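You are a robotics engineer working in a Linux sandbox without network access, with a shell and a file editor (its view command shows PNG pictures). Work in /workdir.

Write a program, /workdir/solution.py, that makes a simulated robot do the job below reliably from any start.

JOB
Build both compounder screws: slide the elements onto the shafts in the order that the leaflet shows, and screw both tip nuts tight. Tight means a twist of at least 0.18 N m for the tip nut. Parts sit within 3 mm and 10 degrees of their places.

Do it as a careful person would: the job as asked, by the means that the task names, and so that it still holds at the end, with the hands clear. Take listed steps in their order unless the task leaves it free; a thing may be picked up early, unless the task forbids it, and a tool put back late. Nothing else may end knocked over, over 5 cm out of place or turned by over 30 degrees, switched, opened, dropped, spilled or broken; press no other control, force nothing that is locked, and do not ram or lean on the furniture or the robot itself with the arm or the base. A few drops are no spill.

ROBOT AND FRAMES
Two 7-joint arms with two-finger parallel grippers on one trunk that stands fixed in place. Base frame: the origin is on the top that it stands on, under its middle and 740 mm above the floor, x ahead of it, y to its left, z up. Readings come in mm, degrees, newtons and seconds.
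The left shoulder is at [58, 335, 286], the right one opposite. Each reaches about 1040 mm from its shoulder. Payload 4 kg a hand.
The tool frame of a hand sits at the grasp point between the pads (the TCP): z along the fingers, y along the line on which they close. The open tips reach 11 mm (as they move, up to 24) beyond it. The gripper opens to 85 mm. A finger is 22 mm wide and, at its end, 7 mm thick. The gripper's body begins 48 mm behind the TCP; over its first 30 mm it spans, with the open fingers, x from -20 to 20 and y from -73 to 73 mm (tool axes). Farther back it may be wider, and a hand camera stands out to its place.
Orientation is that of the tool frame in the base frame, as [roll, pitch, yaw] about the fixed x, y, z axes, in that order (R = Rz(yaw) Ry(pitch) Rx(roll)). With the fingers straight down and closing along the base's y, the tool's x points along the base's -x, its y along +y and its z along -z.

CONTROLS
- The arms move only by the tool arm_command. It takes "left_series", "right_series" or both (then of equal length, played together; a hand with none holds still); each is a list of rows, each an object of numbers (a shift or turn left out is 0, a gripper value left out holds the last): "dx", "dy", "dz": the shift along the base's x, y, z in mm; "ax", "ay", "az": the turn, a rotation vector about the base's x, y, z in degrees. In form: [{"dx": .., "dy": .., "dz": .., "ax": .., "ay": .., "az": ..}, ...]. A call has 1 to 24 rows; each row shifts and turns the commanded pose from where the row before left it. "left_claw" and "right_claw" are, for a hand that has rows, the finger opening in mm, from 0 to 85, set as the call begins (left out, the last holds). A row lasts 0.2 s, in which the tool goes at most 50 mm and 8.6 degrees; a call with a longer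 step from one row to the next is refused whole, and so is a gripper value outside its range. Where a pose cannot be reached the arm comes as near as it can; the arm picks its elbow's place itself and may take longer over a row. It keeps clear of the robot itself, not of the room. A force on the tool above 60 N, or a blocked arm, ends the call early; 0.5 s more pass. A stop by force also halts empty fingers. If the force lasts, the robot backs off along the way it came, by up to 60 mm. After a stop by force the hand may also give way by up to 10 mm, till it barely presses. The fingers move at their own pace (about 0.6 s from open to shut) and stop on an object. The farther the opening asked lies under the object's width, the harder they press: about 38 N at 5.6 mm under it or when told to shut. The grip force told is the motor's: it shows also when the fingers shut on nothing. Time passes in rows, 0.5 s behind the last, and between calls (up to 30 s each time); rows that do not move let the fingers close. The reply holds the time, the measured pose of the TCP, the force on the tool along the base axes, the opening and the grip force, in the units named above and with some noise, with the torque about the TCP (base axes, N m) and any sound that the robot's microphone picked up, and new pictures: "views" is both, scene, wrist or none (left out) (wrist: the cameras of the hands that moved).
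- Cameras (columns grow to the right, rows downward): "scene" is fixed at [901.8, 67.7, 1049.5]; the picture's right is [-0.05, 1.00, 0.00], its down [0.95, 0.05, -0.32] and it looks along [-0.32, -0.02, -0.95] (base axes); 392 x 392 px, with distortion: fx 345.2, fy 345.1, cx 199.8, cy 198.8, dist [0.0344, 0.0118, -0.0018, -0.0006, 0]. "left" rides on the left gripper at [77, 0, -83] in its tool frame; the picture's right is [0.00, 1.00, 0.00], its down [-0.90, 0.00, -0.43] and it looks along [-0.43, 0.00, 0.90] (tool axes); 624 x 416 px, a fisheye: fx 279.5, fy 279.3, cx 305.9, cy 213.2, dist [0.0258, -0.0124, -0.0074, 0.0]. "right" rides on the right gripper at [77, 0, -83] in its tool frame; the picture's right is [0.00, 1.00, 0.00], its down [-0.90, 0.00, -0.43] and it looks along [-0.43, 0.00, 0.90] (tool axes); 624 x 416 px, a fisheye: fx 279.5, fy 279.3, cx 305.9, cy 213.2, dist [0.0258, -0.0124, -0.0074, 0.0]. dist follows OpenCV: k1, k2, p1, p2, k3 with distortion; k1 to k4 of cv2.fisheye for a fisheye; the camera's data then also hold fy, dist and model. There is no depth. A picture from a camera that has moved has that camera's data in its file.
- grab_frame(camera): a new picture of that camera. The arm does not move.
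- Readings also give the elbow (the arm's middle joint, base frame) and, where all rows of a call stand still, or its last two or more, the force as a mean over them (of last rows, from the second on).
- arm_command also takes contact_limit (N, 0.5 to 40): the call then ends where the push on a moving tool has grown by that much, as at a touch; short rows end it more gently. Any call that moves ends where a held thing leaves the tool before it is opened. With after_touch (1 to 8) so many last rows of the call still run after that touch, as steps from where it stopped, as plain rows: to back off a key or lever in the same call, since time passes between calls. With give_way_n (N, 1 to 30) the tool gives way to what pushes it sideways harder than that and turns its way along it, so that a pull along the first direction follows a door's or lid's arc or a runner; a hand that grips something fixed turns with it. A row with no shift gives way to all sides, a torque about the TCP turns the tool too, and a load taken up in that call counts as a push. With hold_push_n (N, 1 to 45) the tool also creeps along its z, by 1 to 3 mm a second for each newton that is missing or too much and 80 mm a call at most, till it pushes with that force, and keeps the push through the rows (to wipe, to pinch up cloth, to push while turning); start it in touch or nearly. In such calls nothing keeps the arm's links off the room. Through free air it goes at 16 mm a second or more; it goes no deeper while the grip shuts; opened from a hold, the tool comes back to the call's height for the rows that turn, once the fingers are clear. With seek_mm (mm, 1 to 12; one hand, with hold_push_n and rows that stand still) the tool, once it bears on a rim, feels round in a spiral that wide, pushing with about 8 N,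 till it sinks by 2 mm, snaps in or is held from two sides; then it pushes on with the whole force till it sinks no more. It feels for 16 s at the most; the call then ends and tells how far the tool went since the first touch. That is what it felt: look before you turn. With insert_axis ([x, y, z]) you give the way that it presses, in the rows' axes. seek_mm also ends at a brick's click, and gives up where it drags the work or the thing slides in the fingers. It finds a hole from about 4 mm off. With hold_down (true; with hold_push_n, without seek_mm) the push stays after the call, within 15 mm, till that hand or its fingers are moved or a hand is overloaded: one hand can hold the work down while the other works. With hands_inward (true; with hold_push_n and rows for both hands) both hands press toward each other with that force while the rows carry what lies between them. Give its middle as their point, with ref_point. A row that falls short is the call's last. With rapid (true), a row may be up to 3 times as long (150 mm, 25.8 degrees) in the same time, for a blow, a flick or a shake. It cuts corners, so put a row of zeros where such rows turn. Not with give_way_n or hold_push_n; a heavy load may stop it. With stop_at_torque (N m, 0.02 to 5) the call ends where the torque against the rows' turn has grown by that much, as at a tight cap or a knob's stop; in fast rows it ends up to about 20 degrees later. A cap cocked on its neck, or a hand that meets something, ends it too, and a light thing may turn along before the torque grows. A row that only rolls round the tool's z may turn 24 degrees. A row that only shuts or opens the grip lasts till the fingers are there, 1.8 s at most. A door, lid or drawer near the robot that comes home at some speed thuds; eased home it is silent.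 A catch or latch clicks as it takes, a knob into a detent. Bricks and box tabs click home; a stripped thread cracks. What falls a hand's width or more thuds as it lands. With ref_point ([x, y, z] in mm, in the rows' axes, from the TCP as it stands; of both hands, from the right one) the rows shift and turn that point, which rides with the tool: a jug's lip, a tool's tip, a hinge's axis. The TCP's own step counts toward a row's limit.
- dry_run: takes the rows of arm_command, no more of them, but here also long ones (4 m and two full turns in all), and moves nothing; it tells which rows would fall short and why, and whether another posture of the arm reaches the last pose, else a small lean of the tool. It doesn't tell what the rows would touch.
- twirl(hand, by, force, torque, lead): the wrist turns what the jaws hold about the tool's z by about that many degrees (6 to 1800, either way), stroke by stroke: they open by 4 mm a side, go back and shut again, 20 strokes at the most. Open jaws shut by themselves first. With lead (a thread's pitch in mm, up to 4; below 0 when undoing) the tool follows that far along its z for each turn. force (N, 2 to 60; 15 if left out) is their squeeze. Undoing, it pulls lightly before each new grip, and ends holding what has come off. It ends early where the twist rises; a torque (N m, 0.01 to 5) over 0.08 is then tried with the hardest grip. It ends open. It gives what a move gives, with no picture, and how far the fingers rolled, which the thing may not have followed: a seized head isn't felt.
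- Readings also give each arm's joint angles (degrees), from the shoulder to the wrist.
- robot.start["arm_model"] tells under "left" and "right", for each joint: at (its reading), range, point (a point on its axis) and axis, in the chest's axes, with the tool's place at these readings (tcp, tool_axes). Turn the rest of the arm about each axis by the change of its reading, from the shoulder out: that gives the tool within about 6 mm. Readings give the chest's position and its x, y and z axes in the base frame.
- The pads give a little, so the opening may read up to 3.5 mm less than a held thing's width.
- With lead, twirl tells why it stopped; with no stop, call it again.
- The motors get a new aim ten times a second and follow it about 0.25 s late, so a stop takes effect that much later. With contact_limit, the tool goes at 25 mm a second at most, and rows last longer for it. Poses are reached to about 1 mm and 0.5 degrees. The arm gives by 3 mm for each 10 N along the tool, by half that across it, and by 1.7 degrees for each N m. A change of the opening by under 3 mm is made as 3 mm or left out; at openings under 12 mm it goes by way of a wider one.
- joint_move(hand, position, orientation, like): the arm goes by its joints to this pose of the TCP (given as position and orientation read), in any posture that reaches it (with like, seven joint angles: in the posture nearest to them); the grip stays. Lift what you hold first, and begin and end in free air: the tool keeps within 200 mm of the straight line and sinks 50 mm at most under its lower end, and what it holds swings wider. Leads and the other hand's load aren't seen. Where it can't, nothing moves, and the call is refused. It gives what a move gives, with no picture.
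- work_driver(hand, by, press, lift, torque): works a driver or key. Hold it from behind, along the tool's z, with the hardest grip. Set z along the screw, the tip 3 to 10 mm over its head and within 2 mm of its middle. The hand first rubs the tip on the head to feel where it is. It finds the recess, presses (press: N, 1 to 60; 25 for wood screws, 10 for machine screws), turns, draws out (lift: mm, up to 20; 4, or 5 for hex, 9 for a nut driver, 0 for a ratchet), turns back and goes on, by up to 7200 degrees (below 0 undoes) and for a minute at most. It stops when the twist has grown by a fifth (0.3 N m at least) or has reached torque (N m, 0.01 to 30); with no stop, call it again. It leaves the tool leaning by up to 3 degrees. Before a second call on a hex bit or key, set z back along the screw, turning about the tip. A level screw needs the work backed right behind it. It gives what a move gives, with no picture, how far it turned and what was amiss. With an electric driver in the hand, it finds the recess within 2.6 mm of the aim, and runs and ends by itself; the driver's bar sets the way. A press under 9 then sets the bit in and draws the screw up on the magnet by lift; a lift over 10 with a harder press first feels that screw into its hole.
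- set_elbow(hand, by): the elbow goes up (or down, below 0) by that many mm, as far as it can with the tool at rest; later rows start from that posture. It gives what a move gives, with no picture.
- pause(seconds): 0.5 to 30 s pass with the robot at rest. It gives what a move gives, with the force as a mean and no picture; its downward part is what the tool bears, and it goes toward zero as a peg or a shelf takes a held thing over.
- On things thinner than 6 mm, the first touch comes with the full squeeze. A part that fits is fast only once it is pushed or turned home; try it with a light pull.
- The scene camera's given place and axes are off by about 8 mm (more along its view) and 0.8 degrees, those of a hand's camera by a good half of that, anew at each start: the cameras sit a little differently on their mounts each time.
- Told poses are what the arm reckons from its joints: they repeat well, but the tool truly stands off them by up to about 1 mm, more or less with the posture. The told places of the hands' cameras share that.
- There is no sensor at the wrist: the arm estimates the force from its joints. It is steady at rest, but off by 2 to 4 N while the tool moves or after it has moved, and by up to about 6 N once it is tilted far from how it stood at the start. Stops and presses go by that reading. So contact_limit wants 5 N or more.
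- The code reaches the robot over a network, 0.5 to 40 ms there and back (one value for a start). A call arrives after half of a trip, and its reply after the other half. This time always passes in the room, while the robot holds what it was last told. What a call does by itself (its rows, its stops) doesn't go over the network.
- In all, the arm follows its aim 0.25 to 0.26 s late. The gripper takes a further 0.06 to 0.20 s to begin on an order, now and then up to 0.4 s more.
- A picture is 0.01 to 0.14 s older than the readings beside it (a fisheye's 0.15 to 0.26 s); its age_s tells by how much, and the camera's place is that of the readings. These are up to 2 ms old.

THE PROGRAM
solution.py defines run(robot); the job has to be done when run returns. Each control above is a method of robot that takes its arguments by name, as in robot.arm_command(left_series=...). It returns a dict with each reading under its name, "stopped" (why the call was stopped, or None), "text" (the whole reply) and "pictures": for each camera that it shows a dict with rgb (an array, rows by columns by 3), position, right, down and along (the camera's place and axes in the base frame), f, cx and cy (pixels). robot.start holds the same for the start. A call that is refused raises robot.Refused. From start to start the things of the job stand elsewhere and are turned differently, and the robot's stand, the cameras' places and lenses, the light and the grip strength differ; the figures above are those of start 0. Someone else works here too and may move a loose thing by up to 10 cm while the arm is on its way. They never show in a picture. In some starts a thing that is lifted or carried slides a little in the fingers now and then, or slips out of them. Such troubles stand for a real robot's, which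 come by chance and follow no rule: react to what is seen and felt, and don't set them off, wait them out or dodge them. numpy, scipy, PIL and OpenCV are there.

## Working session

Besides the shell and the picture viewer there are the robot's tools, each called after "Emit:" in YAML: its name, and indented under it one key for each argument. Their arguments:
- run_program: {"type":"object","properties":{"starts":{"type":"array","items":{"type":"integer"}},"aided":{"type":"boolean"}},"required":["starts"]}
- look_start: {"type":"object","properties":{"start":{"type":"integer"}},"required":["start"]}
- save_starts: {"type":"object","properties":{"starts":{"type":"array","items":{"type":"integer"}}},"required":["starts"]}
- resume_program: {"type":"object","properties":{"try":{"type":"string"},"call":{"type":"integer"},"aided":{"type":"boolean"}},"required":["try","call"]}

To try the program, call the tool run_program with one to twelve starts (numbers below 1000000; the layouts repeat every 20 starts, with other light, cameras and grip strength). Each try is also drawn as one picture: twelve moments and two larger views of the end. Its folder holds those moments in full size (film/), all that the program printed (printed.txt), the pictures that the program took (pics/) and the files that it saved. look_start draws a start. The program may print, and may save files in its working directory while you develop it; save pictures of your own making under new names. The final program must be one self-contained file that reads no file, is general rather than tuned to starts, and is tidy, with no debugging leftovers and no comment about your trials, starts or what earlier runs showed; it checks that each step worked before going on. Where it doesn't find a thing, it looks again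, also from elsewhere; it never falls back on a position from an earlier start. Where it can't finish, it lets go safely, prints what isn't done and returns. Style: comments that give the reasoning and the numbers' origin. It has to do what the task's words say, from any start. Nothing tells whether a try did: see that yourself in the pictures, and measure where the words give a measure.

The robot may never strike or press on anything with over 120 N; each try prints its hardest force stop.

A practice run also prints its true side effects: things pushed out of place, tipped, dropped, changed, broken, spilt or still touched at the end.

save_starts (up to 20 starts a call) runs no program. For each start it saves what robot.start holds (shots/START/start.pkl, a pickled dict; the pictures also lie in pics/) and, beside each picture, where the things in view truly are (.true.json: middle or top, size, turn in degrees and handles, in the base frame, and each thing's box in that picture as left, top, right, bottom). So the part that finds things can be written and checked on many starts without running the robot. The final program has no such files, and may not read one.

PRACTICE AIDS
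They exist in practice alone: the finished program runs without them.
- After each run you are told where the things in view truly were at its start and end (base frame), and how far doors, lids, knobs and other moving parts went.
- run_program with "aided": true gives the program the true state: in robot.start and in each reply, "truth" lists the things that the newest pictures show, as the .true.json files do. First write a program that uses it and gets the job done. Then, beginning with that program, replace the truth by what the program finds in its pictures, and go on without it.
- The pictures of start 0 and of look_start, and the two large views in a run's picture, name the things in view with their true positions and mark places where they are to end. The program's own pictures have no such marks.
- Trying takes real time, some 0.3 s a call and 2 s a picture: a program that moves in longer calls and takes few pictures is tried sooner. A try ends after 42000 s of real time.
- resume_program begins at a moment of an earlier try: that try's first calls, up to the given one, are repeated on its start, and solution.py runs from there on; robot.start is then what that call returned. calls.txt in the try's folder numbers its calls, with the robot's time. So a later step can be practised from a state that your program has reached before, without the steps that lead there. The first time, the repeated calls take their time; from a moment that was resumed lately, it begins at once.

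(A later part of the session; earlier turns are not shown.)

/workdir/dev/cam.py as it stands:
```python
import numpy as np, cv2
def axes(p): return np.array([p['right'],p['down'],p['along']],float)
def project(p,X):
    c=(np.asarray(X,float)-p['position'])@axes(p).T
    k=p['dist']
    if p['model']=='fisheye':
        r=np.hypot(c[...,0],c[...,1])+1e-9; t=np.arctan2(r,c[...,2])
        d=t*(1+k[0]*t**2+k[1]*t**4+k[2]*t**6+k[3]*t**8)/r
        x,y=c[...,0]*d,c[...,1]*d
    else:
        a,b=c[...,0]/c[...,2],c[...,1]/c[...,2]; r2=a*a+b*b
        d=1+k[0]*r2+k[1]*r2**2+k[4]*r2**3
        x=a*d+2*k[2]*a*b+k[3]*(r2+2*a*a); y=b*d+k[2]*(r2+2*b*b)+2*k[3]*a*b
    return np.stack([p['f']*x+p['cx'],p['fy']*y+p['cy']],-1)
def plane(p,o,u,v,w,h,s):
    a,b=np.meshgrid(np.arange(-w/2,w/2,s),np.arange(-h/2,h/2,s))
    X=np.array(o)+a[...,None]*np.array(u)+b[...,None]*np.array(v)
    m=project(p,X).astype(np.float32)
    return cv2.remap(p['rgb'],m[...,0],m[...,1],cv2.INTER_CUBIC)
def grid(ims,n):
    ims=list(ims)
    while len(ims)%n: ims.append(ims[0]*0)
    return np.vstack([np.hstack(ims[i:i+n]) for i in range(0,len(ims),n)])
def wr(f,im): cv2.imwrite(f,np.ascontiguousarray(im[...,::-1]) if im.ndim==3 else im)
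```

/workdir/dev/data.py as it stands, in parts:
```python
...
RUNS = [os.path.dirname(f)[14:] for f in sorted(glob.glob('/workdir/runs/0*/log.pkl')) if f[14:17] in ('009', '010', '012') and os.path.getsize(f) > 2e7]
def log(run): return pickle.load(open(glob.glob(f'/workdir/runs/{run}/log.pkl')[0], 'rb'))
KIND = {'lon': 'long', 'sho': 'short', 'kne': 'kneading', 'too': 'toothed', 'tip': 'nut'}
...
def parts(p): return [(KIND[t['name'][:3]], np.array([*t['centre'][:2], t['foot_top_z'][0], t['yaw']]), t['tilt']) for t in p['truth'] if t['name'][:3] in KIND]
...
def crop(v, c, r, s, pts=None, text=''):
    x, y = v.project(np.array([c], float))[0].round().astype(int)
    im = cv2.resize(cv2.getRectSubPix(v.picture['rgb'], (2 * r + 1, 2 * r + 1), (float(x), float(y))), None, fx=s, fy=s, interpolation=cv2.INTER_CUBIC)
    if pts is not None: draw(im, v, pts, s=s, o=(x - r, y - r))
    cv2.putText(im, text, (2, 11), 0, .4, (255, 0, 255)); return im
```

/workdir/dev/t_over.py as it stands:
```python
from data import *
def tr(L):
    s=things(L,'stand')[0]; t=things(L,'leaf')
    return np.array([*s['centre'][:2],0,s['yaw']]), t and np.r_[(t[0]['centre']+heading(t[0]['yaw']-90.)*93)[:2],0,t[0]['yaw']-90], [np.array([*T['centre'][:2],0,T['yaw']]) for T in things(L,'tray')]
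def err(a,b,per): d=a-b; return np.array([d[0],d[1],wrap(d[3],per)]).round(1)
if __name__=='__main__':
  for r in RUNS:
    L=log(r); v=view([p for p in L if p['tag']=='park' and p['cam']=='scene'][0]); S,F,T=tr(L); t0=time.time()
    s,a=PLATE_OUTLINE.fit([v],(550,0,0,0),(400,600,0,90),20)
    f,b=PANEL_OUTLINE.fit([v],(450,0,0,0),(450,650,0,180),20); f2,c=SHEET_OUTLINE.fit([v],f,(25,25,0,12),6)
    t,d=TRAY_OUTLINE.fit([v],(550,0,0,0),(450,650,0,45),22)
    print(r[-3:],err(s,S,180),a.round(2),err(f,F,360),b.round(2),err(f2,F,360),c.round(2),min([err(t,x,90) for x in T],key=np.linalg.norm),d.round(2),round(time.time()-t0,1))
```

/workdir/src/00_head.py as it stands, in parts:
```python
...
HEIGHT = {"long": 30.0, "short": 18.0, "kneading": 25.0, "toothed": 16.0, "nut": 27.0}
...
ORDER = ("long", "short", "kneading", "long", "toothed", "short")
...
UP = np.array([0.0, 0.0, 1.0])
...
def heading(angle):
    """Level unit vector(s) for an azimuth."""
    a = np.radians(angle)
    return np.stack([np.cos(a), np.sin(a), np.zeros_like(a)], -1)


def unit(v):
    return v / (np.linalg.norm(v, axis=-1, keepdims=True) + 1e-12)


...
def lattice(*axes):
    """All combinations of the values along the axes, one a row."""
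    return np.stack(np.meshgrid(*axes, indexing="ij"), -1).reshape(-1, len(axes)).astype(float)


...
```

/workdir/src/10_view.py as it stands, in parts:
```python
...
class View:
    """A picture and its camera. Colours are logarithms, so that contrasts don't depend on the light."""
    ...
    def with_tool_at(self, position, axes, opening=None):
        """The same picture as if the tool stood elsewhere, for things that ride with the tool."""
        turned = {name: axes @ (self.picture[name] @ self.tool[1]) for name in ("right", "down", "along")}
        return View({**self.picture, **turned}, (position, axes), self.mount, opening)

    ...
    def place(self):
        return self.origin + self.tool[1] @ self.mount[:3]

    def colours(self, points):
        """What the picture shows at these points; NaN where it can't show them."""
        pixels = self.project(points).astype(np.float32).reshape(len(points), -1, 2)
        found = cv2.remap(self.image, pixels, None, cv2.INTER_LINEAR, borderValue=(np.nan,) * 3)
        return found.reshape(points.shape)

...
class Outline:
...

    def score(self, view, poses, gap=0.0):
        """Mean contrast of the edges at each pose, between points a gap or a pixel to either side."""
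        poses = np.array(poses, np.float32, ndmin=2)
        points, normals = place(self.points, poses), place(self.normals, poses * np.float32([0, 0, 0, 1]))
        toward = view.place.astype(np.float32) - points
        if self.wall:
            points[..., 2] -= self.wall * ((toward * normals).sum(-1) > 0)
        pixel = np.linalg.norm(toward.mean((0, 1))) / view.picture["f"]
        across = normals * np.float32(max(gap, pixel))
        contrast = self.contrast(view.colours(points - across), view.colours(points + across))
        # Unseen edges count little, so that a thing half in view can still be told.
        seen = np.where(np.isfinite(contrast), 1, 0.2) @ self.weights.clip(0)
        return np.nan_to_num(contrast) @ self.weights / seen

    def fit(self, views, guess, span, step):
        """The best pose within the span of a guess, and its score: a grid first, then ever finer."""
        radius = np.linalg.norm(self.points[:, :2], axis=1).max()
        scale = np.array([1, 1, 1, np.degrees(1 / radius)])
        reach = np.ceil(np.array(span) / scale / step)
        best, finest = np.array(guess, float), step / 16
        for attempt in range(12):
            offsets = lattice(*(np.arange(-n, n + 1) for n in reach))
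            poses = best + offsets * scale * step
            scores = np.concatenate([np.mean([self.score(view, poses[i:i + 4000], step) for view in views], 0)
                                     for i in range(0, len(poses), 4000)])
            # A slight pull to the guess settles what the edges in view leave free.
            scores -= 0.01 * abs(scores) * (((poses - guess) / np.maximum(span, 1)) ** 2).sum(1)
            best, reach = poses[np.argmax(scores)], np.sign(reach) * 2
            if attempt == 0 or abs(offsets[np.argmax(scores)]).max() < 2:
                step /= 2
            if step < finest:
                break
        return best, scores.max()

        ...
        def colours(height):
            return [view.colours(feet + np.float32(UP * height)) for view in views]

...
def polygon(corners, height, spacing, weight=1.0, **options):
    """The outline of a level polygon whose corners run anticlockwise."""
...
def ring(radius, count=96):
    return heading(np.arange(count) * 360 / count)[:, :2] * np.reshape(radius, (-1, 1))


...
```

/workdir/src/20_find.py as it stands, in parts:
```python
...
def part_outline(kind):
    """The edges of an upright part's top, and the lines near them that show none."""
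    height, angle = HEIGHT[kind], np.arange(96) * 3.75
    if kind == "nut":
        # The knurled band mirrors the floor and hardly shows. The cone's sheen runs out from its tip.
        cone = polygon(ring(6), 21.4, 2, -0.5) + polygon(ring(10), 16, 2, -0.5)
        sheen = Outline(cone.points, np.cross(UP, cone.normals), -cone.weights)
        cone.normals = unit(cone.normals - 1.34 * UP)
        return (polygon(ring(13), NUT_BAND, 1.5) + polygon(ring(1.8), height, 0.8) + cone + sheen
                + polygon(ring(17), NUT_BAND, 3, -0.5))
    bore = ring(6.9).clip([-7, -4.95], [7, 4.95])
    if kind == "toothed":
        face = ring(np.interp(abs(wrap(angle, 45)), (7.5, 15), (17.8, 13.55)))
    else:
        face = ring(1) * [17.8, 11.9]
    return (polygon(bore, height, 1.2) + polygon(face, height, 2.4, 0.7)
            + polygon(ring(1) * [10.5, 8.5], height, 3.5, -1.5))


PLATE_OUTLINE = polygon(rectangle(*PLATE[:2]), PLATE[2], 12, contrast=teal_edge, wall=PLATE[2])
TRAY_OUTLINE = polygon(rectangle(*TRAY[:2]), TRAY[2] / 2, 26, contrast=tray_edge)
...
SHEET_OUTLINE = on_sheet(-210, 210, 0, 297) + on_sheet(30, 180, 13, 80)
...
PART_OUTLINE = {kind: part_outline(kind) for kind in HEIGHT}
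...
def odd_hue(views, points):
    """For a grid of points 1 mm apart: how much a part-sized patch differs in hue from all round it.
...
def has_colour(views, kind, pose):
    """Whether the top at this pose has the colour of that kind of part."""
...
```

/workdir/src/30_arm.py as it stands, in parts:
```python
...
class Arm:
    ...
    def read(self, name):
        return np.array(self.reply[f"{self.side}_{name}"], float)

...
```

```bash
cd /workdir && cat >> dev/data.py <<'E'
CAL = {k: v for i in '01' for k, v in pickle.load(open(f'/workdir/dev/cal{i}.pkl', 'rb')).items()}
def cview(p, run): return View(p, p['tool'], CAL[run, p['cam']], p['width'])
warnings.simplefilter('ignore')
E
cat > /tmp/a.py <<'E'
import sys; sys.path.insert(0,'dev')
from data import *
ims=[]
for n,cam,kind in(('270','right','long'),('t67','right','long'),('162','right','short'),('204','left','nut'),('204','left','toothed'),('334','left','long')):
    r=[r for r in RUNS if r.endswith(n)][0]; L=log(r); V=[cview(p,r) for p in L if p['tag']=='survey' and p['cam']==cam]; c=np.mean([v.place for v in V],0)
    for k,f,_ in sorted(parts(L[0]),key=lambda x:np.linalg.norm(x[1][:2]-c[:2]))[:7]:
        if k!=kind: continue
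        g=np.arange(-80,80); feet=(lattice(g,g,[0])+f[:3]).reshape(160,160,3).astype(np.float32)
        h=odd_hue(V,feet+np.float32(UP*15))[80,80]; p,s=PART_OUTLINE[k].fit(V,f,(2,2,0,9),1); hc=has_colour(V,k,p)
        if h<.35 or not hc or s<LEAST_SCORE[k]+.02:
            print(n,k,f,h,s,hc,np.round([PART_OUTLINE[k].fit([v],f,(2,2,0,9),1)[1] for v in V],2)); ims+=[crop(v,f[:3]+UP*15,30,2,text=n+k) for v in V]
for n,cam,xy in(('t25','right',(467,-362)),('116','right',(122,-152)),('162','left',(724,452)),('204','left',(753,134)),('249','right',(287,10)),('t67','right',(397,-200))):
    r=[r for r in RUNS if r.endswith(n)][0]; L=log(r); V=[cview(p,r) for p in L if p['tag']=='survey' and p['cam']==cam]
    ims+=[crop(v,[*xy,15],30,2,text=n+'F') for v in V]
wr('v/a.png',grid(ims,8))
E
python /tmp/a.py 2>&1 | tail
```

```text
270 long [264. -34.   4. -75.] 0.802717889157056 0.26725278106619227 True [0.   0.54 0.53 0.  ]
t67 long [ 405. -182.    4.  -55.] 0.8291498878320394 0.21441680651428985 True [0.61 0.01 0.28 0.  ]
162 short [292. -69.   4. 132.] 0.8033874814662153 0.2548293028497288 True [0.17 0.44 0.5  0.  ]
204 toothed [822. 184.   0. 164.] 0.9785299550999879 0.2552259366048753 True [0.26 0.   0.5  0.28]
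334 long [624.  99.   0. -58.] 0.2819192999822829 0.04187237760882104 False [0.17 0.   0.   0.09]
```

View /workdir/v/a.png

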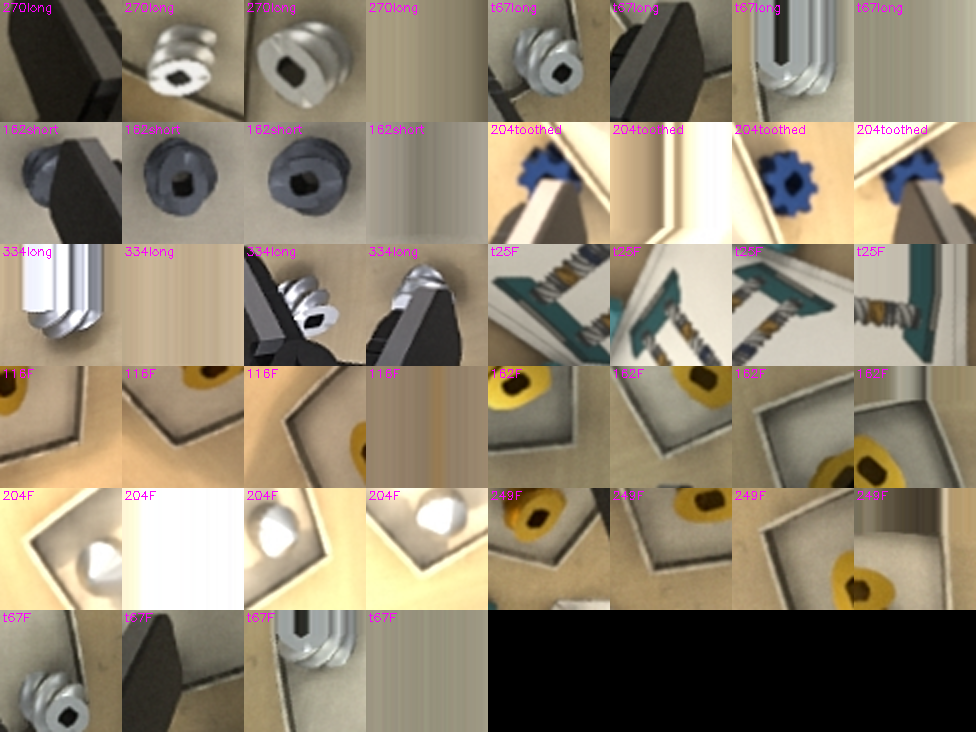

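```bash
cd /workdir && python - <<'E'
s=open('src/10_view.py').read()
a=s.index('    def score(self'); b=s.index('    def fit(self')
s=s[:a]+'''    def score(self, views, poses, gap=0.0):
        """Mean contrast of the edges at each pose, between points a gap or a pixel to either side."""
        poses, total, seen = np.array(poses, np.float32, ndmin=2), 0, 0
        normals = place(self.normals, poses * np.float32([0, 0, 0, 1]))
        for view in views:
            points = place(self.points, poses)
            toward = view.place.astype(np.float32) - points
            if self.wall:
                points[..., 2] -= self.wall * ((toward * normals).sum(-1) > 0)
            pixel = np.linalg.norm(toward.mean((0, 1))) / view.picture["f"]
            across = normals * np.float32(max(gap, pixel))
            contrast = self.contrast(view.colours(points - across), view.colours(points + across))
            total += np.nan_to_num(contrast) @ self.weights
            # Unseen edges count little, so that a thing half in view can still be told.
            seen += np.where(np.isfinite(contrast), 1, 0.15) @ self.weights.clip(0)
        return total / seen

'''+s[b:]
s=s.replace('''np.concatenate([np.mean([self.score(view, poses[i:i + 4000], step) for view in views], 0)
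                                     for i in range(0, len(poses), 4000)])''','''np.concatenate([self.score(views, poses[i:i + 2000], step) for i in range(0, len(poses), 2000)])''')
open('src/10_view.py','w').write(s)
E
cat > dev/t_close.py <<'E'
from data import *
R={}
def add(k,*x): R.setdefault(k,[]).append(np.hstack(x))
rng=np.random.default_rng(0); bad=[]
for r in RUNS:
    L=log(r); last=None
    for p in L:
        if p['cam']=='scene': continue
        v=cview(p,r); A=parts(p)
        if p['tag'] in('look','hover'):
            A=[a for a in A if np.linalg.norm(a[1][:3]-p['foot'])<2]
            if not A: last=None; continue
            k,f,_=A[0]; g=f+rng.uniform(-3,3,4)*[1,1,0,3]; span=(7,7,0,0 if k=='nut' else 20)
            for tag,V in ((p['tag'],[v]),)+((('both',[last,v]),) if p['tag']=='hover' and last else ()):
                q,s=PART_OUTLINE[k].fit(V,g,span,1); e=np.linalg.norm((q-f)[:2])
                o=max(PART_OUTLINE[j].fit(V,g,span,1)[1] for j in(('long','short') if k in('long','short') else ('nut','long')) if j!=k) if tag=='both' else 0
                add((tag,k),e,abs(q-f)[3]*(k!='nut'),s,o/s,has_colour(V,k,q))
                if e>2 or k=='nut' and tag=='look': bad.append(crop(v,f[:3]+UP*15,40,2,place(PART_OUTLINE[k].points[::2],q),'%s %s %.1f %.2f'%(r[-3:],tag,e,s)))
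            last=v
        if p['tag']=='stand':
            t=[t for t in p['truth'] if 'stand' in t['name']][0]; c=np.array([*t['centre'][:2],0]); f=np.r_[min([c+heading(t['yaw']*1.)*s for s in(-50,50)],key=lambda c:np.linalg.norm(c-(np.array([*t['centre'][:2],0])+heading(t['yaw']*1.)*(p['shaft']*100-50)))),0]
            q,s=STUD_OUTLINE.fit([v],f+rng.uniform(-1.5,1.5,4)*[1,1,0,0],(3,3,0,0),.6); e=np.linalg.norm((q-f)[:2])
            w,z=PLATE_OUTLINE.fit([v],np.r_[c,t['yaw']],(6,6,0,3),1.5)
            add(('stud',''),e,abs(w[3]-t['yaw']),s,np.linalg.norm(w[:2]-c[:2]),z)
            if e>1.8: bad.append(crop(v,f[:3]+UP*177,40,2,place(STUD_OUTLINE.points[::2],q),'%s %.1f %.2f'%(r[-3:],e,s)))
for k in sorted(R): X=np.array(R[k]); print(k,len(X),'d',np.percentile(X[:,0],[50,95,100]),'yaw',np.percentile(X[:,1],[50,95,100]),'s',np.percentile(X[:,2],[0,5,50]),'o',np.percentile(X[:,3],[50,100]),X[:,4].mean().round(2))
wr('v/a.png',grid(bad[:40],8))
E
time python dev/t_close.py 2>&1 | tail -20
```

```text
('both', 'kneading') 26 d [0.51 1.33 1.63] yaw [0.62 2.28 2.75] s [0.35 0.37 0.48] o [0.81 0.91] 1.0
('both', 'long') 55 d [0.68 1.26 5.2 ] yaw [ 0.56  1.83 16.6 ] s [0.16 0.47 0.55] o [0.52 0.82] 1.0
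('both', 'nut') 20 d [0.9  1.47 1.75] yaw [0. 0. 0.] s [0.08 0.11 0.15] o [0.53 0.83] 1.0
('both', 'short') 56 d [0.65 1.32 1.69] yaw [0.67 2.29 3.37] s [0.33 0.34 0.42] o [0.49 0.65] 1.0
('both', 'toothed') 26 d [0.59 1.49 1.67] yaw [0.26 0.64 0.99] s [0.36 0.43 0.48] o [0.5  0.78] 1.0
('hover', 'kneading') 26 d [0.6  1.53 1.58] yaw [0.67 3.   3.39] s [0.34 0.37 0.52] o [0. 0.] 0.92
('hover', 'long') 55 d [0.72 1.27 5.4 ] yaw [0.8  2.34 4.49] s [0.21 0.42 0.52] o [0. 0.] 1.0
('hover', 'nut') 20 d [0.96 2.53 6.31] yaw [0. 0. 0.] s [0.08 0.11 0.17] o [0. 0.] 1.0
('hover', 'short') 56 d [0.69 1.48 1.78] yaw [0.92 2.9  4.38] s [0.34 0.35 0.46] o [0. 0.] 1.0
('hover', 'toothed') 26 d [0.5  1.62 1.71] yaw [0.26 0.56 0.74] s [0.34 0.41 0.51] o [0. 0.] 1.0
('look', 'kneading') 26 d [0.5  1.32 3.42] yaw [0.88 2.24 3.51] s [0.26 0.34 0.48] o [0. 0.] 0.92
('look', 'long') 57 d [0.68 1.38 6.56] yaw [0.5  1.98 2.92] s [0.18 0.47 0.59] o [0. 0.] 1.0
('look', 'nut') 21 d [0.83 1.44 1.47] yaw [0. 0. 0.] s [0.09 0.09 0.14] o [0. 0.] 1.0
('look', 'short') 57 d [0.73 1.35 1.63] yaw [0.76 2.2  3.23] s [0.33 0.34 0.41] o [0. 0.] 1.0
('look', 'toothed') 26 d [ 0.72  1.43 26.05] yaw [ 0.28  0.83 49.  ] s [0.   0.33 0.47] o [nan nan] 0.96
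('stud', '') 172 d [ 0.76  1.52 12.83] yaw [0.25 0.56 1.13] s [0.   0.23 0.48] o [0.86 1.99] 0.4
real	1m15.465s
user	1m10.789s
sys	0m3.205s
```

View /workdir/v/a.png

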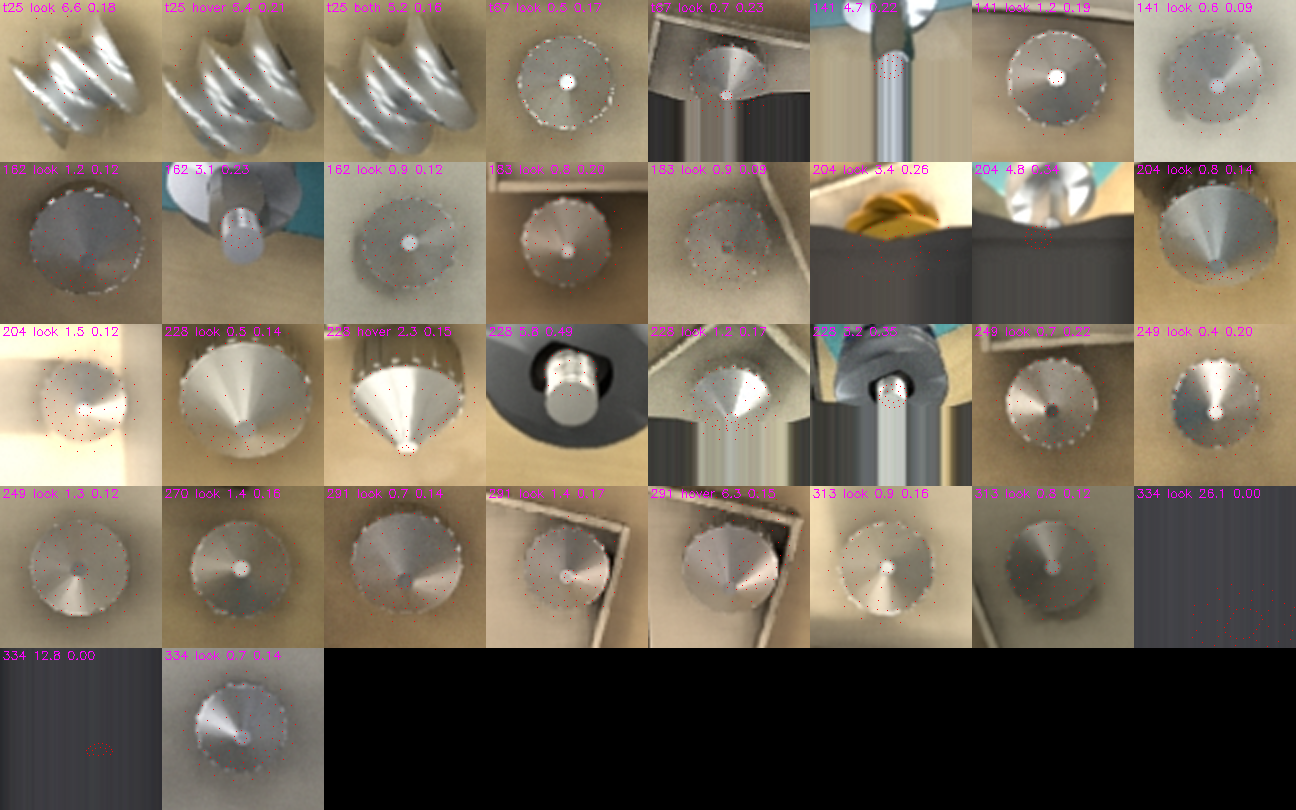

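```bash
cd /workdir && python - <<'E'
s=open('src/10_view.py').read()
s=s.replace('''            best, reach = poses[np.argmax''','''            scores[(abs(poses - guess) > np.add(span, 1e-6)).any(1)] = -1
            best, reach = poses[np.argmax''')
open('src/10_view.py','w').write(s)
E
cat > dev/t_hand.py <<'E'
from data import *
R={}
def add(k,*x): R.setdefault(k,[]).append(np.hstack(x))
bad=[]
for r in RUNS:
    L=log(r)
    for p in L:
        if p['cam']=='scene': continue
        v=cview(p,r); A=parts(p)
        if p['tag']=='stand': st=v
        if p['tag']=='over' and p['width']>20:
            t,M=p['tool']; g=t+M@p['hold']; q=min([q for q in p['truth'] if q['name'][:3] in KIND],key=lambda q:np.linalg.norm(q['centre']-g)); k=KIND[q['name'][:3]]
            f=np.r_[q['centre']-UP*HEIGHT[k]/2,q['yaw']]; fw=unit(np.cross(M[:,1],-UP)); B=np.array([fw,M[:,1],UP])
            w,s=PART_OUTLINE[k].fit([v,st.with_tool_at(t,M,p['width'])],np.r_[g,f[3]+2],(8,8,9,0 if k=='nut' else 10),1)
            e=B@(w-f)[:3]; slid=B@(f[:3]-g); d=B@(w[:3]-g)
            if np.linalg.norm(slid)>2.2 or q['tilt']>1 or np.linalg.norm(d)>3:
                print(r[-3:],k,'true',slid.round(1),q['tilt'],'seen',d.round(1),(w-f)[3].round(1),s.round(2),'t',round(np.degrees(np.arcsin(M[2,0])))); bad.append(crop(v,f[:3]+UP*15,65,2,place(PART_OUTLINE[k].points,w),r[-3:]))
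            else: add(k,e,(w-f)[3],s)
for k in sorted(R): X=np.array(R[k]); print(k,len(X),X.mean(0),X.std(0),abs(X).max(0)[:4],X[:,4].min().round(2))
wr('v/a.png',grid(bad[:15],5))
E
time python dev/t_hand.py 2>&1 | tail -40
```

```text
204 short true [-0.3 -0.5  0.1] 0 seen [3.8 0.1 6.5] -6.9 0.32 t 10
204 short true [ 0.5  0.3 -0.8] 0 seen [3.5 0.2 5.4] -5.5 0.35 t 10
204 nut true [ 1.2  0.1 -0.8] 0 seen [3.7 0.  4.2] 2.0 0.15 t -30
204 nut true [ 0.   0.3 -0.8] 0 seen [ 7.1 -2.5  2.8] 2.0 0.17 t 10
228 short true [-0.5  0.2  0.4] 0 seen [1.3 0.4 3. ] -2.0 0.37 t 10
228 short true [-0.2 -0.1 -0.6] 0 seen [1.7 0.1 2.8] -2.2 0.34 t 10
228 kneading true [ 0.7 -0.1 -0.8] 0 seen [2.2 0.3 3.2] 2.2 0.36 t 10
228 long true [ 0.7  0.2 -0.2] 0 seen [2.9 0.1 2.5] 1.0 0.41 t 0
228 toothed true [-0.3  0.2 -0.3] 0 seen [ 2.3 -0.3  3.2] -0.6 0.36 t 10
228 nut true [ 0.4 -0.1 -0.3] 0 seen [-7.1 -2.6 -0.1] 2.0 0.12 t -30
228 nut true [ 0.6 -0.6  0. ] 0 seen [ 0.3 -0.2  8.1] 2.0 0.26 t 40
249 short true [-0.  -0.9  0.1] 0 seen [2.5 0.  3.9] -5.3 0.34 t 10
249 kneading true [ 0.3 -0.7  0.8] 1 seen [ 1.9 -0.1  2.8] 0.4 0.49 t 10
249 nut true [ 1.  -0.1 -0.2] 1 seen [2.4 0.3 6.6] 2.0 0.23 t 10
249 nut true [-0.3  0.4  0.5] 0 seen [-7.2 -3.  -7.8] 2.0 0.19 t 0
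270 short true [-0.5 -0.4  0.3] 0 seen [ 1.1 -0.   3. ] -1.2 0.36 t 10
270 short true [ 1.3  0.1 -0.1] 0 seen [2.2 0.1 2.6] -3.2 0.3 t 10
270 kneading true [-0.3  0.  -0.1] 1 seen [ 1.8 -0.1  2.6] -1.6 0.65 t 0
270 long true [ 0.7 -0.3 -0.3] 0 seen [2.8 0.1 2.4] -0.0 0.5 t 0
270 nut true [-1.   0.1 -0.4] 0 seen [-4.1  2.8 -6.7] 2.0 0.19 t 0
291 short true [-0.4  0.4  0.1] 0 seen [3.6 0.1 4.1] -3.9 0.37 t 0
291 short true [-0.1  0.6 -0.3] 0 seen [ 1.8 -0.2  3.2] -3.4 0.33 t 10
291 kneading true [0.8 0.1 0.1] 0 seen [2.5 0.1 2.7] 0.8 0.54 t 0
291 toothed true [-0.1  0.2 -0.1] 0 seen [ 1.7 -0.1  3.6] -1.2 0.41 t 10
291 nut true [ 0.1  1.  -0.1] 0 seen [0.3 3.1 6.4] 2.0 0.13 t -20
313 long true [-0.3  0.   0.5] 0 seen [ 2.2 -0.   2.5] -0.4 0.41 t 0
313 short true [ 1.   0.8 -0.3] 0 seen [ 2.8 -0.2  1.8] -5.7 0.36 t 0
313 nut true [ 1.3 -0.7  0.2] 0 seen [ 2.7 -2.7 -1.1] 2.0 0.17 t 0
313 nut true [ 0.2 -0.3  0.4] 1 seen [-0.7 -3.6 -3.2] 2.0 0.19 t 0
334 kneading true [-0.8  0.  -0.1] 1 seen [ 1.1 -0.2  3.5] -0.6 0.63 t 0
334 long true [-0.4  0.2 -0.1] 0 seen [1.5 0.1 3.1] -1.2 0.71 t 0
334 long true [ 1.3 -0.7  0.7] 0 seen [ 2.9 -0.1  4.2] -0.4 0.47 t 0
334 toothed true [0.8 0.4 0.8] 0 seen [ 1.5 -0.1  4. ] -0.4 0.4 t 10
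334 toothed true [ 0.4 -0.2  2. ] 0 seen [-0.2 -0.3  6.4] -0.4 0.37 t 50
334 short true [-0.2  0.3  0.5] 0 seen [1.7 0.1 3.3] -1.8 0.54 t 0
kneading 16 [ 0.83 -0.04  1.45 -0.14  0.43] [0.49 0.63 0.86 1.13 0.1 ] [1.94 1.31 2.66 2.64] 0.32
long 43 [ 1.08  0.03  1.5  -0.25  0.47] [0.68 0.6  0.62 1.19 0.11] [2.6  1.3  3.03 3.25] 0.28
nut 4 [-0.46 -0.09 -0.21  2.    0.22] [0.75 0.45 1.56 0.   0.01] [1.52 0.63 2.47 2.  ] 0.21
short 27 [ 1.19  0.08  1.42 -1.24  0.46] [0.78 0.38 0.72 1.76 0.07] [2.56 0.83 2.46 4.46] 0.35
toothed 16 [ 0.88 -0.04  1.44  0.01  0.42] [0.83 0.54 0.69 0.41 0.09] [1.96 1.28 2.47 0.79] 0.29
real	3m50.088s
user	3m40.327s
sys	0m10.871s
```

View /workdir/v/a.png

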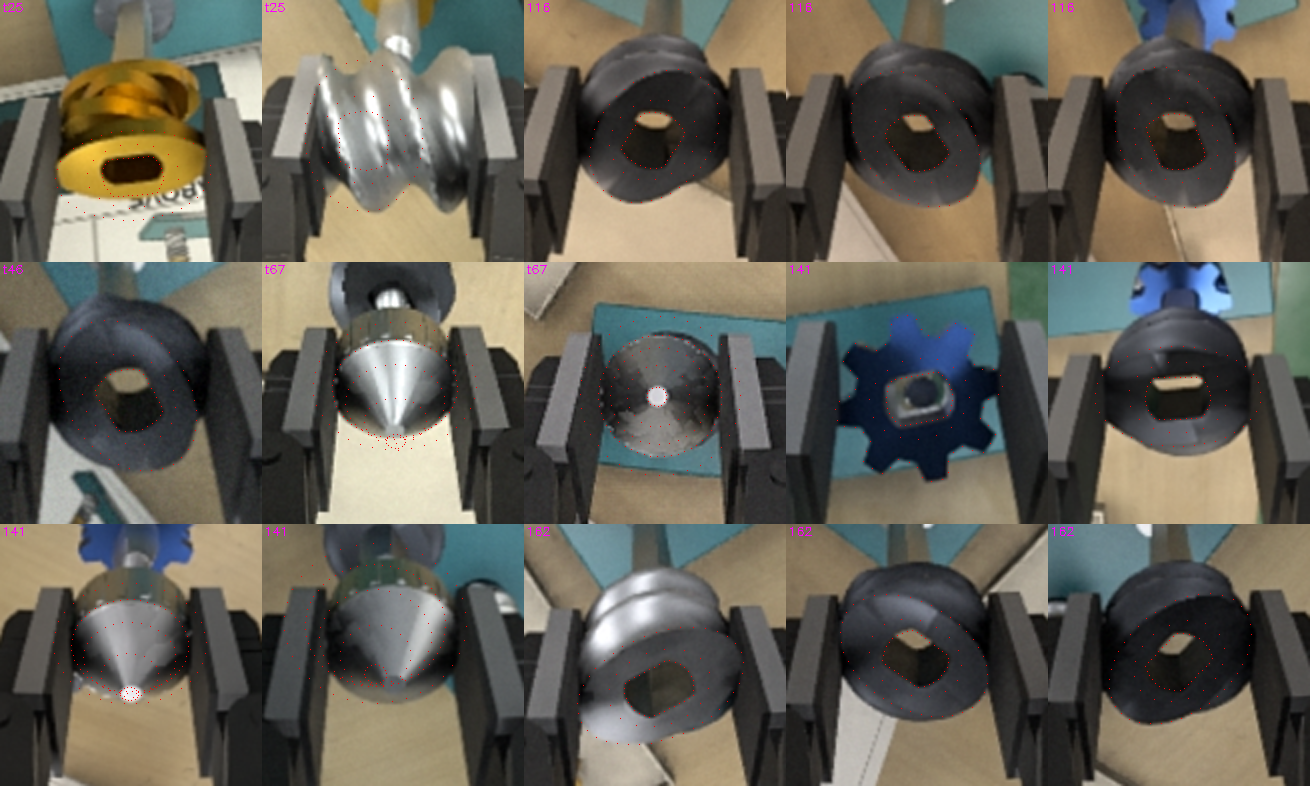

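```bash
cd /workdir && cat > /tmp/a.py <<'E'
import sys; sys.path.insert(0,'dev')
from data import *
M={}; ims=[]; seen={}
B=lambda h:polygon(ring(7).clip([-7,-5],[7,5]),h,1.2)
for r in RUNS:
    for p in log(r):
        if p['cam']=='scene': continue
        v=cview(p,r)
        for k,f,tilt in parts(p):
            if tilt>8 and f[2]<30 and np.isfinite(v.colours(f[None,:3]+UP*15)).all() and np.linalg.norm(v.place-f[:3])<420 and seen.setdefault((r,k,tilt),[]).__len__()<3:
                seen[r,k,tilt].append(1); ims.append(crop(v,f[:3]+UP*15,22,4,text=f'{r[-3:]} {k} {tilt}'))
            if p['tag'] in('grip','hover') and np.linalg.norm(f[:3]-p['foot'])<2 and tilt<2 and k!='nut':
                q,s=B(HEIGHT[k]).fit([v],f,(2.5,2.5,0,0),.5)
                g=np.arange(-22.5,22.5,.25); c=v.colours(place(lattice(g,g,[HEIGHT[k]]),q).reshape(180,180,3))
                M.setdefault(k,[]).append(np.sqrt(np.hypot(*np.gradient(c,axis=(0,1))).mean(-1)))
out=[]
for k in M:
    m=np.nanmean(M[k],0); out.append(np.repeat((m/m.max()*255).astype(np.uint8)[...,None],3,2))
    for lo,hi in((4,8.5),(10,20)):
        rr=np.arange(lo,hi,.05); a=np.arange(0,180,15.)
        print(k,np.array([rr[np.argmax(sum(ndimage.map_coordinates(m,((heading(x+s)[:2,None]*rr)+22.5)*4) for s in(0,180)))] for x in a]))
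print(list(seen))
wr('v/a.png',grid(out+ims,7))
E
python /tmp/a.py 2>&1 | tail
```

```text
long [6.95 6.9  6.9  6.7  5.7  5.15 4.95 5.15 5.75 6.75 6.95 6.95]
long [18.3  17.45 15.7  14.15 13.   12.15 12.   12.2  13.   14.15 16.   17.4 ]
short [6.95 6.95 6.95 6.75 5.75 5.15 5.   5.15 5.8  6.75 6.95 6.95]
short [18.   17.35 15.55 14.1  13.05 12.15 12.   12.1  13.15 17.   17.1  17.6 ]
kneading [7.   7.   7.   6.85 5.8  5.2  5.05 5.2  5.8  6.85 7.   7.05]
kneading [18.   17.25 15.5  14.05 12.9  12.15 12.   12.2  13.   14.15 15.6  17.35]
toothed [7.   7.   6.95 6.7  5.7  5.1  4.95 5.1  5.7  6.75 6.95 6.95]
toothed [17.95 14.1  13.95 18.   14.1  14.05 18.   14.   14.1  17.95 13.9  14.05]
[('009_start25', 'long', 90), ('009_start25', 'short', 36), ('009_start25', 'toothed', 35), ('009_start25', 'short', 35), ('009_start25', 'nut', 35), ('009_start25', 'short', 34), ('012_start162', 'toothed', 14), ('012_start204', 'kneading', 90), ('012_start270', 'kneading', 90), ('012_start270', 'toothed', 19), ('012_start313', 'short', 180)]
```

View /workdir/v/a.png

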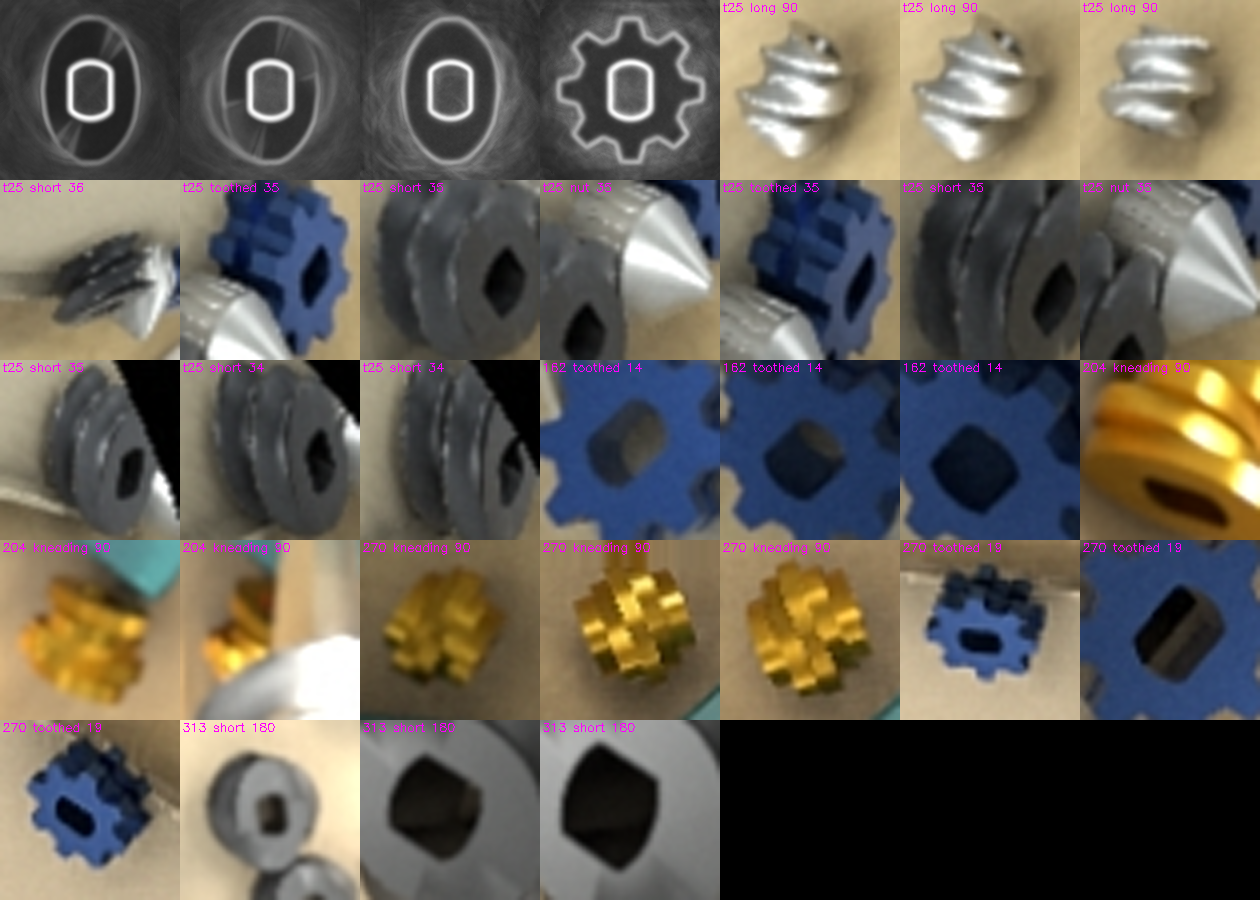

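```bash
cd /workdir && grep -h twirl runs/012_start228/printed.txt | cut -c1-420 | tail -3; grep -h "thread\|slide z" runs/012_start228/printed.txt | cut -c1-130 | sed -n '1,4p;15,30p'; grep -c "leant" runs/012*/printed.txt | tr '\n' ' '
python - <<'E'
s=open('src/20_find.py').read()
s=s.replace("ring(6.9).clip([-7, -4.95], [7, 4.95])","BORE").replace("    bore = BORE\n","").replace("polygon(bore,","polygon(BORE,").replace("(17.8, 13.55)","(18, 14)").replace("[17.8, 11.9]","[18, 12]")
s=s.replace("PLATE_OUTLINE = ","BORE = ring(7).clip([-7, -5], [7, 5])       # 14 mm across, with two flats 10 mm apart\nBORE_OUTLINE = {kind: polygon(BORE, HEIGHT[kind], 0.6) for kind in ORDER}\nPLATE_OUTLINE = ")
open('src/20_find.py','w').write(s)
E
cat > dev/t_seat.py <<'E'
from data import *
from t_over import tr, err
n=0;E=[];S_=[]
for r in RUNS:
    L=log(r); S,F,T=tr(L)
    for p in L:
        if p['tag']!='check': continue
        v=cview(p,r); k=p['kind']; c=S[:3]+heading(S[3])*(100*p['shaft']-50)
        f,s=SHEET_OUTLINE.fit([v],F+[15,-15,0,2],(35,35,0,5),4); E.append([*err(f,F,360),s])
        A=[a for a in parts(p) if np.linalg.norm(a[1][:2]-c[:2])<6]
        if k=='nut' or not A: continue
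        a=max(A,key=lambda a:a[1][2]); z=np.arange(a[1][2]-HEIGHT[k],178); P=np.r_[c[:2],0,S[3]]+lattice([-1,0,1],[-1,0,1],z,[-3,0,3])
        sc=PART_OUTLINE[k].score([v],P); b=P[np.argmax(sc)]; n+=1; at=sc[abs(P[:,2]-a[1][2])<3].max(); S_.append((at,sc[P[:,2]>a[1][2]+8].max()))
        if abs(b[2]-a[1][2])>4: print(r[-3:],k,a[1][2],b[2],sc.max().round(2),at.round(2),end=' | ')
print(n,np.percentile(S_,[0,5,50,95,100],axis=0).T); E=np.array(E); print(np.percentile(E,[0,5,50,95,100],axis=0).T, E[abs(E[:,:2]).max(1)>10][:,3].max())
E
python dev/t_seat.py 2>&1 | tail
```

```text
602 r twirl [421.8, 123.4, 189.8, -130.1, -0.6] F [0.3, 0.1, -1.1] q [67, 44, 31, 68, -21, 73, -167] w 40.8 0.0  {'fingers rolled': 900.0, 'strokes': 6}
NOTE 651.4 twirl the twist at the wrist rose to the torque asked for {'fingers rolled': 373.0, 'strokes': 5}
651 r twirl [422.0, 123.5, 189.3, 18.0, 0.5] F [-0.5, -0.6, 0.8] q [49, 42, -5, 67, 4, 71, -36] w 40.8 0.1 the twist at the wrist rose to the torque asked for {'fingers rolled': 373.0, 'strokes': 5}
78 r thread z=168.1 [422.2, 123.6, 201.8, -8.0, 0.0] F [-1.0, -0.2, 0.2] q [65, 43, 29, 66, -20, 76, -46] w 34.7 27.6  
82 r slide z=100.4 [422.2, 123.6, 134.1, -8.1, 0.0] F [-4.2, -0.5, 0.9] q [66, 47, 28, 72, -22, 66, -44] w 34.7 28.3  
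114 r thread z=168.0 [503.2, 179.2, 202.6, 63.0, 10.0] F [0.8, 1.3, -1.2] q [50, 48, 6, 52, -7, 70, 18] w 34.3 27.7  
118 r slide z=99.3 [503.3, 179.2, 133.9, 63.0, 10.0] F [4.0, 0.5, -0.2] q [50, 51, 6, 59, -9, 60, 20] w 34.3 28.0  
310 l thread z=168.0 [421.8, 123.2, 201.3, 85.9, -0.0] F [1.3, 1.2, 0.8] q [56, 23, 36, 102, -16, 60, -99] w 34.3 27.7  
312 l slide z=156.5 [421.9, 123.6, 189.8, 85.8, -0.1] F [0.0, 0.2, -0.8] q [55, 24, 36, 103, -16, 58, -99] w 34.3 27.9 stopped in 
313 l slide z=156.8 [421.7, 123.5, 190.1, 85.9, -0.1] F [0.9, 2.2, -0.8] q [55, 24, 36, 103, -16, 58, -99] w 34.3 28.0 stopped in 
316 l slide z=102.1 [421.7, 123.5, 135.4, 85.9, -0.1] F [1.6, 3.2, 0.7] q [53, 29, 33, 108, -20, 49, -96] w 34.3 27.7  
342 l thread z=168.0 [503.4, 179.9, 194.1, -104.0, -0.0] F [0.3, -0.5, 0.5] q [10, 28, -13, 92, 7, 61, 79] w 34.7 28.1  
345 l slide z=132.2 [503.5, 179.9, 158.2, -104.0, 0.0] F [3.6, -1.4, 1.8] q [10, 31, -13, 95, 8, 55, 79] w 34.7 27.3  
371 l thread z=168.1 [420.1, 122.5, 196.7, 29.0, 10.0] F [2.1, 0.5, 0.4] q [56, 19, 25, 108, 1, 50, -62] w 34.3 27.8  
374 l slide z=132.1 [420.0, 122.5, 160.7, 29.0, 10.1] F [2.6, 2.5, 2.3] q [55, 23, 24, 111, 0, 43, -62] w 34.3 27.6  
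401 l thread z=168.2 [503.3, 180.6, 194.8, -20.9, 0.0] F [0.4, 0.1, -0.2] q [14, 28, -7, 92, 4, 61, -1] w 34.0 26.8  
402 l slide z=148.1 [503.4, 180.6, 174.7, -20.9, 0.0] F [0.5, 1.3, 2.4] q [14, 29, -7, 94, 4, 57, -1] w 34.0 27.1  
432 r thread z=168.0 [421.8, 116.9, 195.9, -92.0, -30.0] F [-0.4, 1.1, 0.7] q [45, 30, 9, 97, -43, 41, -100] w 34.3 27.9  
433 r slide z=148.0 [421.8, 117.0, 175.9, -92.0, -30.0] F [1.1, 3.5, 1.8] q [44, 31, 7, 99, -45, 38, -97] w 34.3 27.8  
460 r thread z=170.4 [417.8, 126.6, 199.5, 144.0, -30.0] F [-1.5, 2.7, 1.4] q [64, 46, -5, 65, 34, 80, 66] w 26.9 27.9  
690 l thread z=172.5 [503.1, 187.4, 199.7, -82.1, 40.1] F [1.8, -0.4, 2.0] q [-13, 28, -8, 107, -47, 54, 120] w 26.9 27.9 stopped 
runs/012_start141/printed.txt:0 runs/012_start162/printed.txt:0 runs/012_start183/printed.txt:0 runs/012_start204/printed.txt:0 runs/012_start228/printed.txt:0 runs/012_start249/printed.txt:0 runs/012_start270/printed.txt:0 runs/012_start291/printed.txt:0 runs/012_start313/printed.txt:0 runs/012_start334/printed.txt:0 t25 long 28.0 146.0 0.18 0.17 | Traceback (most recent call last):
  File "/workdir/dev/t_seat.py", line 13, in <module>
    sc=PART_OUTLINE[k].score([v],P); b=P[np.argmax(sc)]; n+=1; at=sc[abs(P[:,2]-a[1][2])<3].max(); S_.append((at,sc[P[:,2]>a[1][2]+8].max()))
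                                                                                                                 ~~~~~~~~~~~~~~~~~~~~~~~~^^
    return umr_maximum(a, axis, None, out, keepdims, initial, where)
ValueError: zero-size array to reduction operation maximum which has no identity
```

```bash
cd /workdir && sed -i 's/+8\].max()/+8].max(initial=0)/' dev/t_seat.py && python dev/t_seat.py 2>&1 | tail
```

```text
t25 long 28.0 146.0 0.18 0.17 | t25 long 173.0 157.0 0.13 0.11 | 116 long 28.0 147.0 0.22 0.16 | 116 short 58.0 155.0 0.12 0.09 | 116 short 58.0 177.0 0.21 0.11 | 116 long 76.0 139.0 0.25 0.2 | 116 short 122.0 152.0 0.17 0.15 | t46 short 58.0 155.0 0.18 0.1 | t46 short 28.0 133.0 0.11 0.09 | t46 kneading 76.0 147.0 0.17 0.17 | t46 kneading 46.0 51.0 0.27 0.27 | t46 toothed 131.0 136.0 0.39 0.38 | t67 short 58.0 152.0 0.12 0.12 | t67 short 58.0 152.0 0.21 0.11 | t67 kneading 76.0 81.0 0.29 0.29 | t67 long 101.0 141.0 0.15 0.14 | 141 long 101.0 106.0 0.27 0.25 | 162 short 58.0 158.0 0.16 0.1 | 162 kneading 76.0 81.0 0.29 0.29 | 162 short 106.0 152.0 0.09 0.09 | 183 long 28.0 142.0 0.32 0.27 | 183 long 101.0 96.0 0.27 0.27 | 204 long 154.0 143.0 0.24 0.21 | 204 short 58.0 172.0 0.3 0.12 | 204 long 101.0 107.0 0.27 0.26 | 204 short 147.0 153.0 0.29 0.27 | 228 long 28.0 33.0 0.18 0.17 | 228 long 28.0 144.0 0.17 0.14 | 228 short 58.0 53.0 0.15 0.15 | 228 short 58.0 148.0 0.11 0.09 | 249 short 147.0 154.0 0.33 0.3 | 270 long 28.0 144.0 0.19 0.16 | 270 short 58.0 167.0 0.21 0.13 | 270 short 58.0 142.0 0.16 0.09 | 270 kneading 76.0 161.0 0.23 0.22 | 270 long 76.0 140.0 0.31 0.3 | 270 short 106.0 153.0 0.14 0.11 | 291 short 28.0 147.0 0.13 0.11 | 291 short 58.0 153.0 0.22 0.17 | 291 kneading 46.0 53.0 0.19 0.18 | 291 long 101.0 75.0 0.15 0.15 | 291 short 131.0 138.0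 0.17 0.16 | 313 long 28.0 34.0 0.19 0.18 | 313 short 28.0 156.0 0.14 0.08 | 313 long 71.0 143.0 0.1 0.1 | 313 long 83.0 139.0 0.13 0.12 | 313 toothed 101.0 155.0 0.22 0.21 | 313 short 117.0 124.0 0.15 0.14 | 334 long 28.0 33.0 0.29 0.29 | 334 short 58.0 53.0 0.13 0.13 | 334 toothed 131.0 136.0 0.26 0.25 | 144 [[0.08 0.1  0.21 0.33 0.39]
 [0.   0.1  0.16 0.28 0.32]]
[[-20.    -4.77  -0.8    3.     5.2 ]
 [-50.    -6.    -2.8    1.18   6.5 ]
 [ -3.    -1.2   -0.2    0.4    4.8 ]
 [  0.     0.17   0.29   0.42   0.47]] 0.21026933416787566
```

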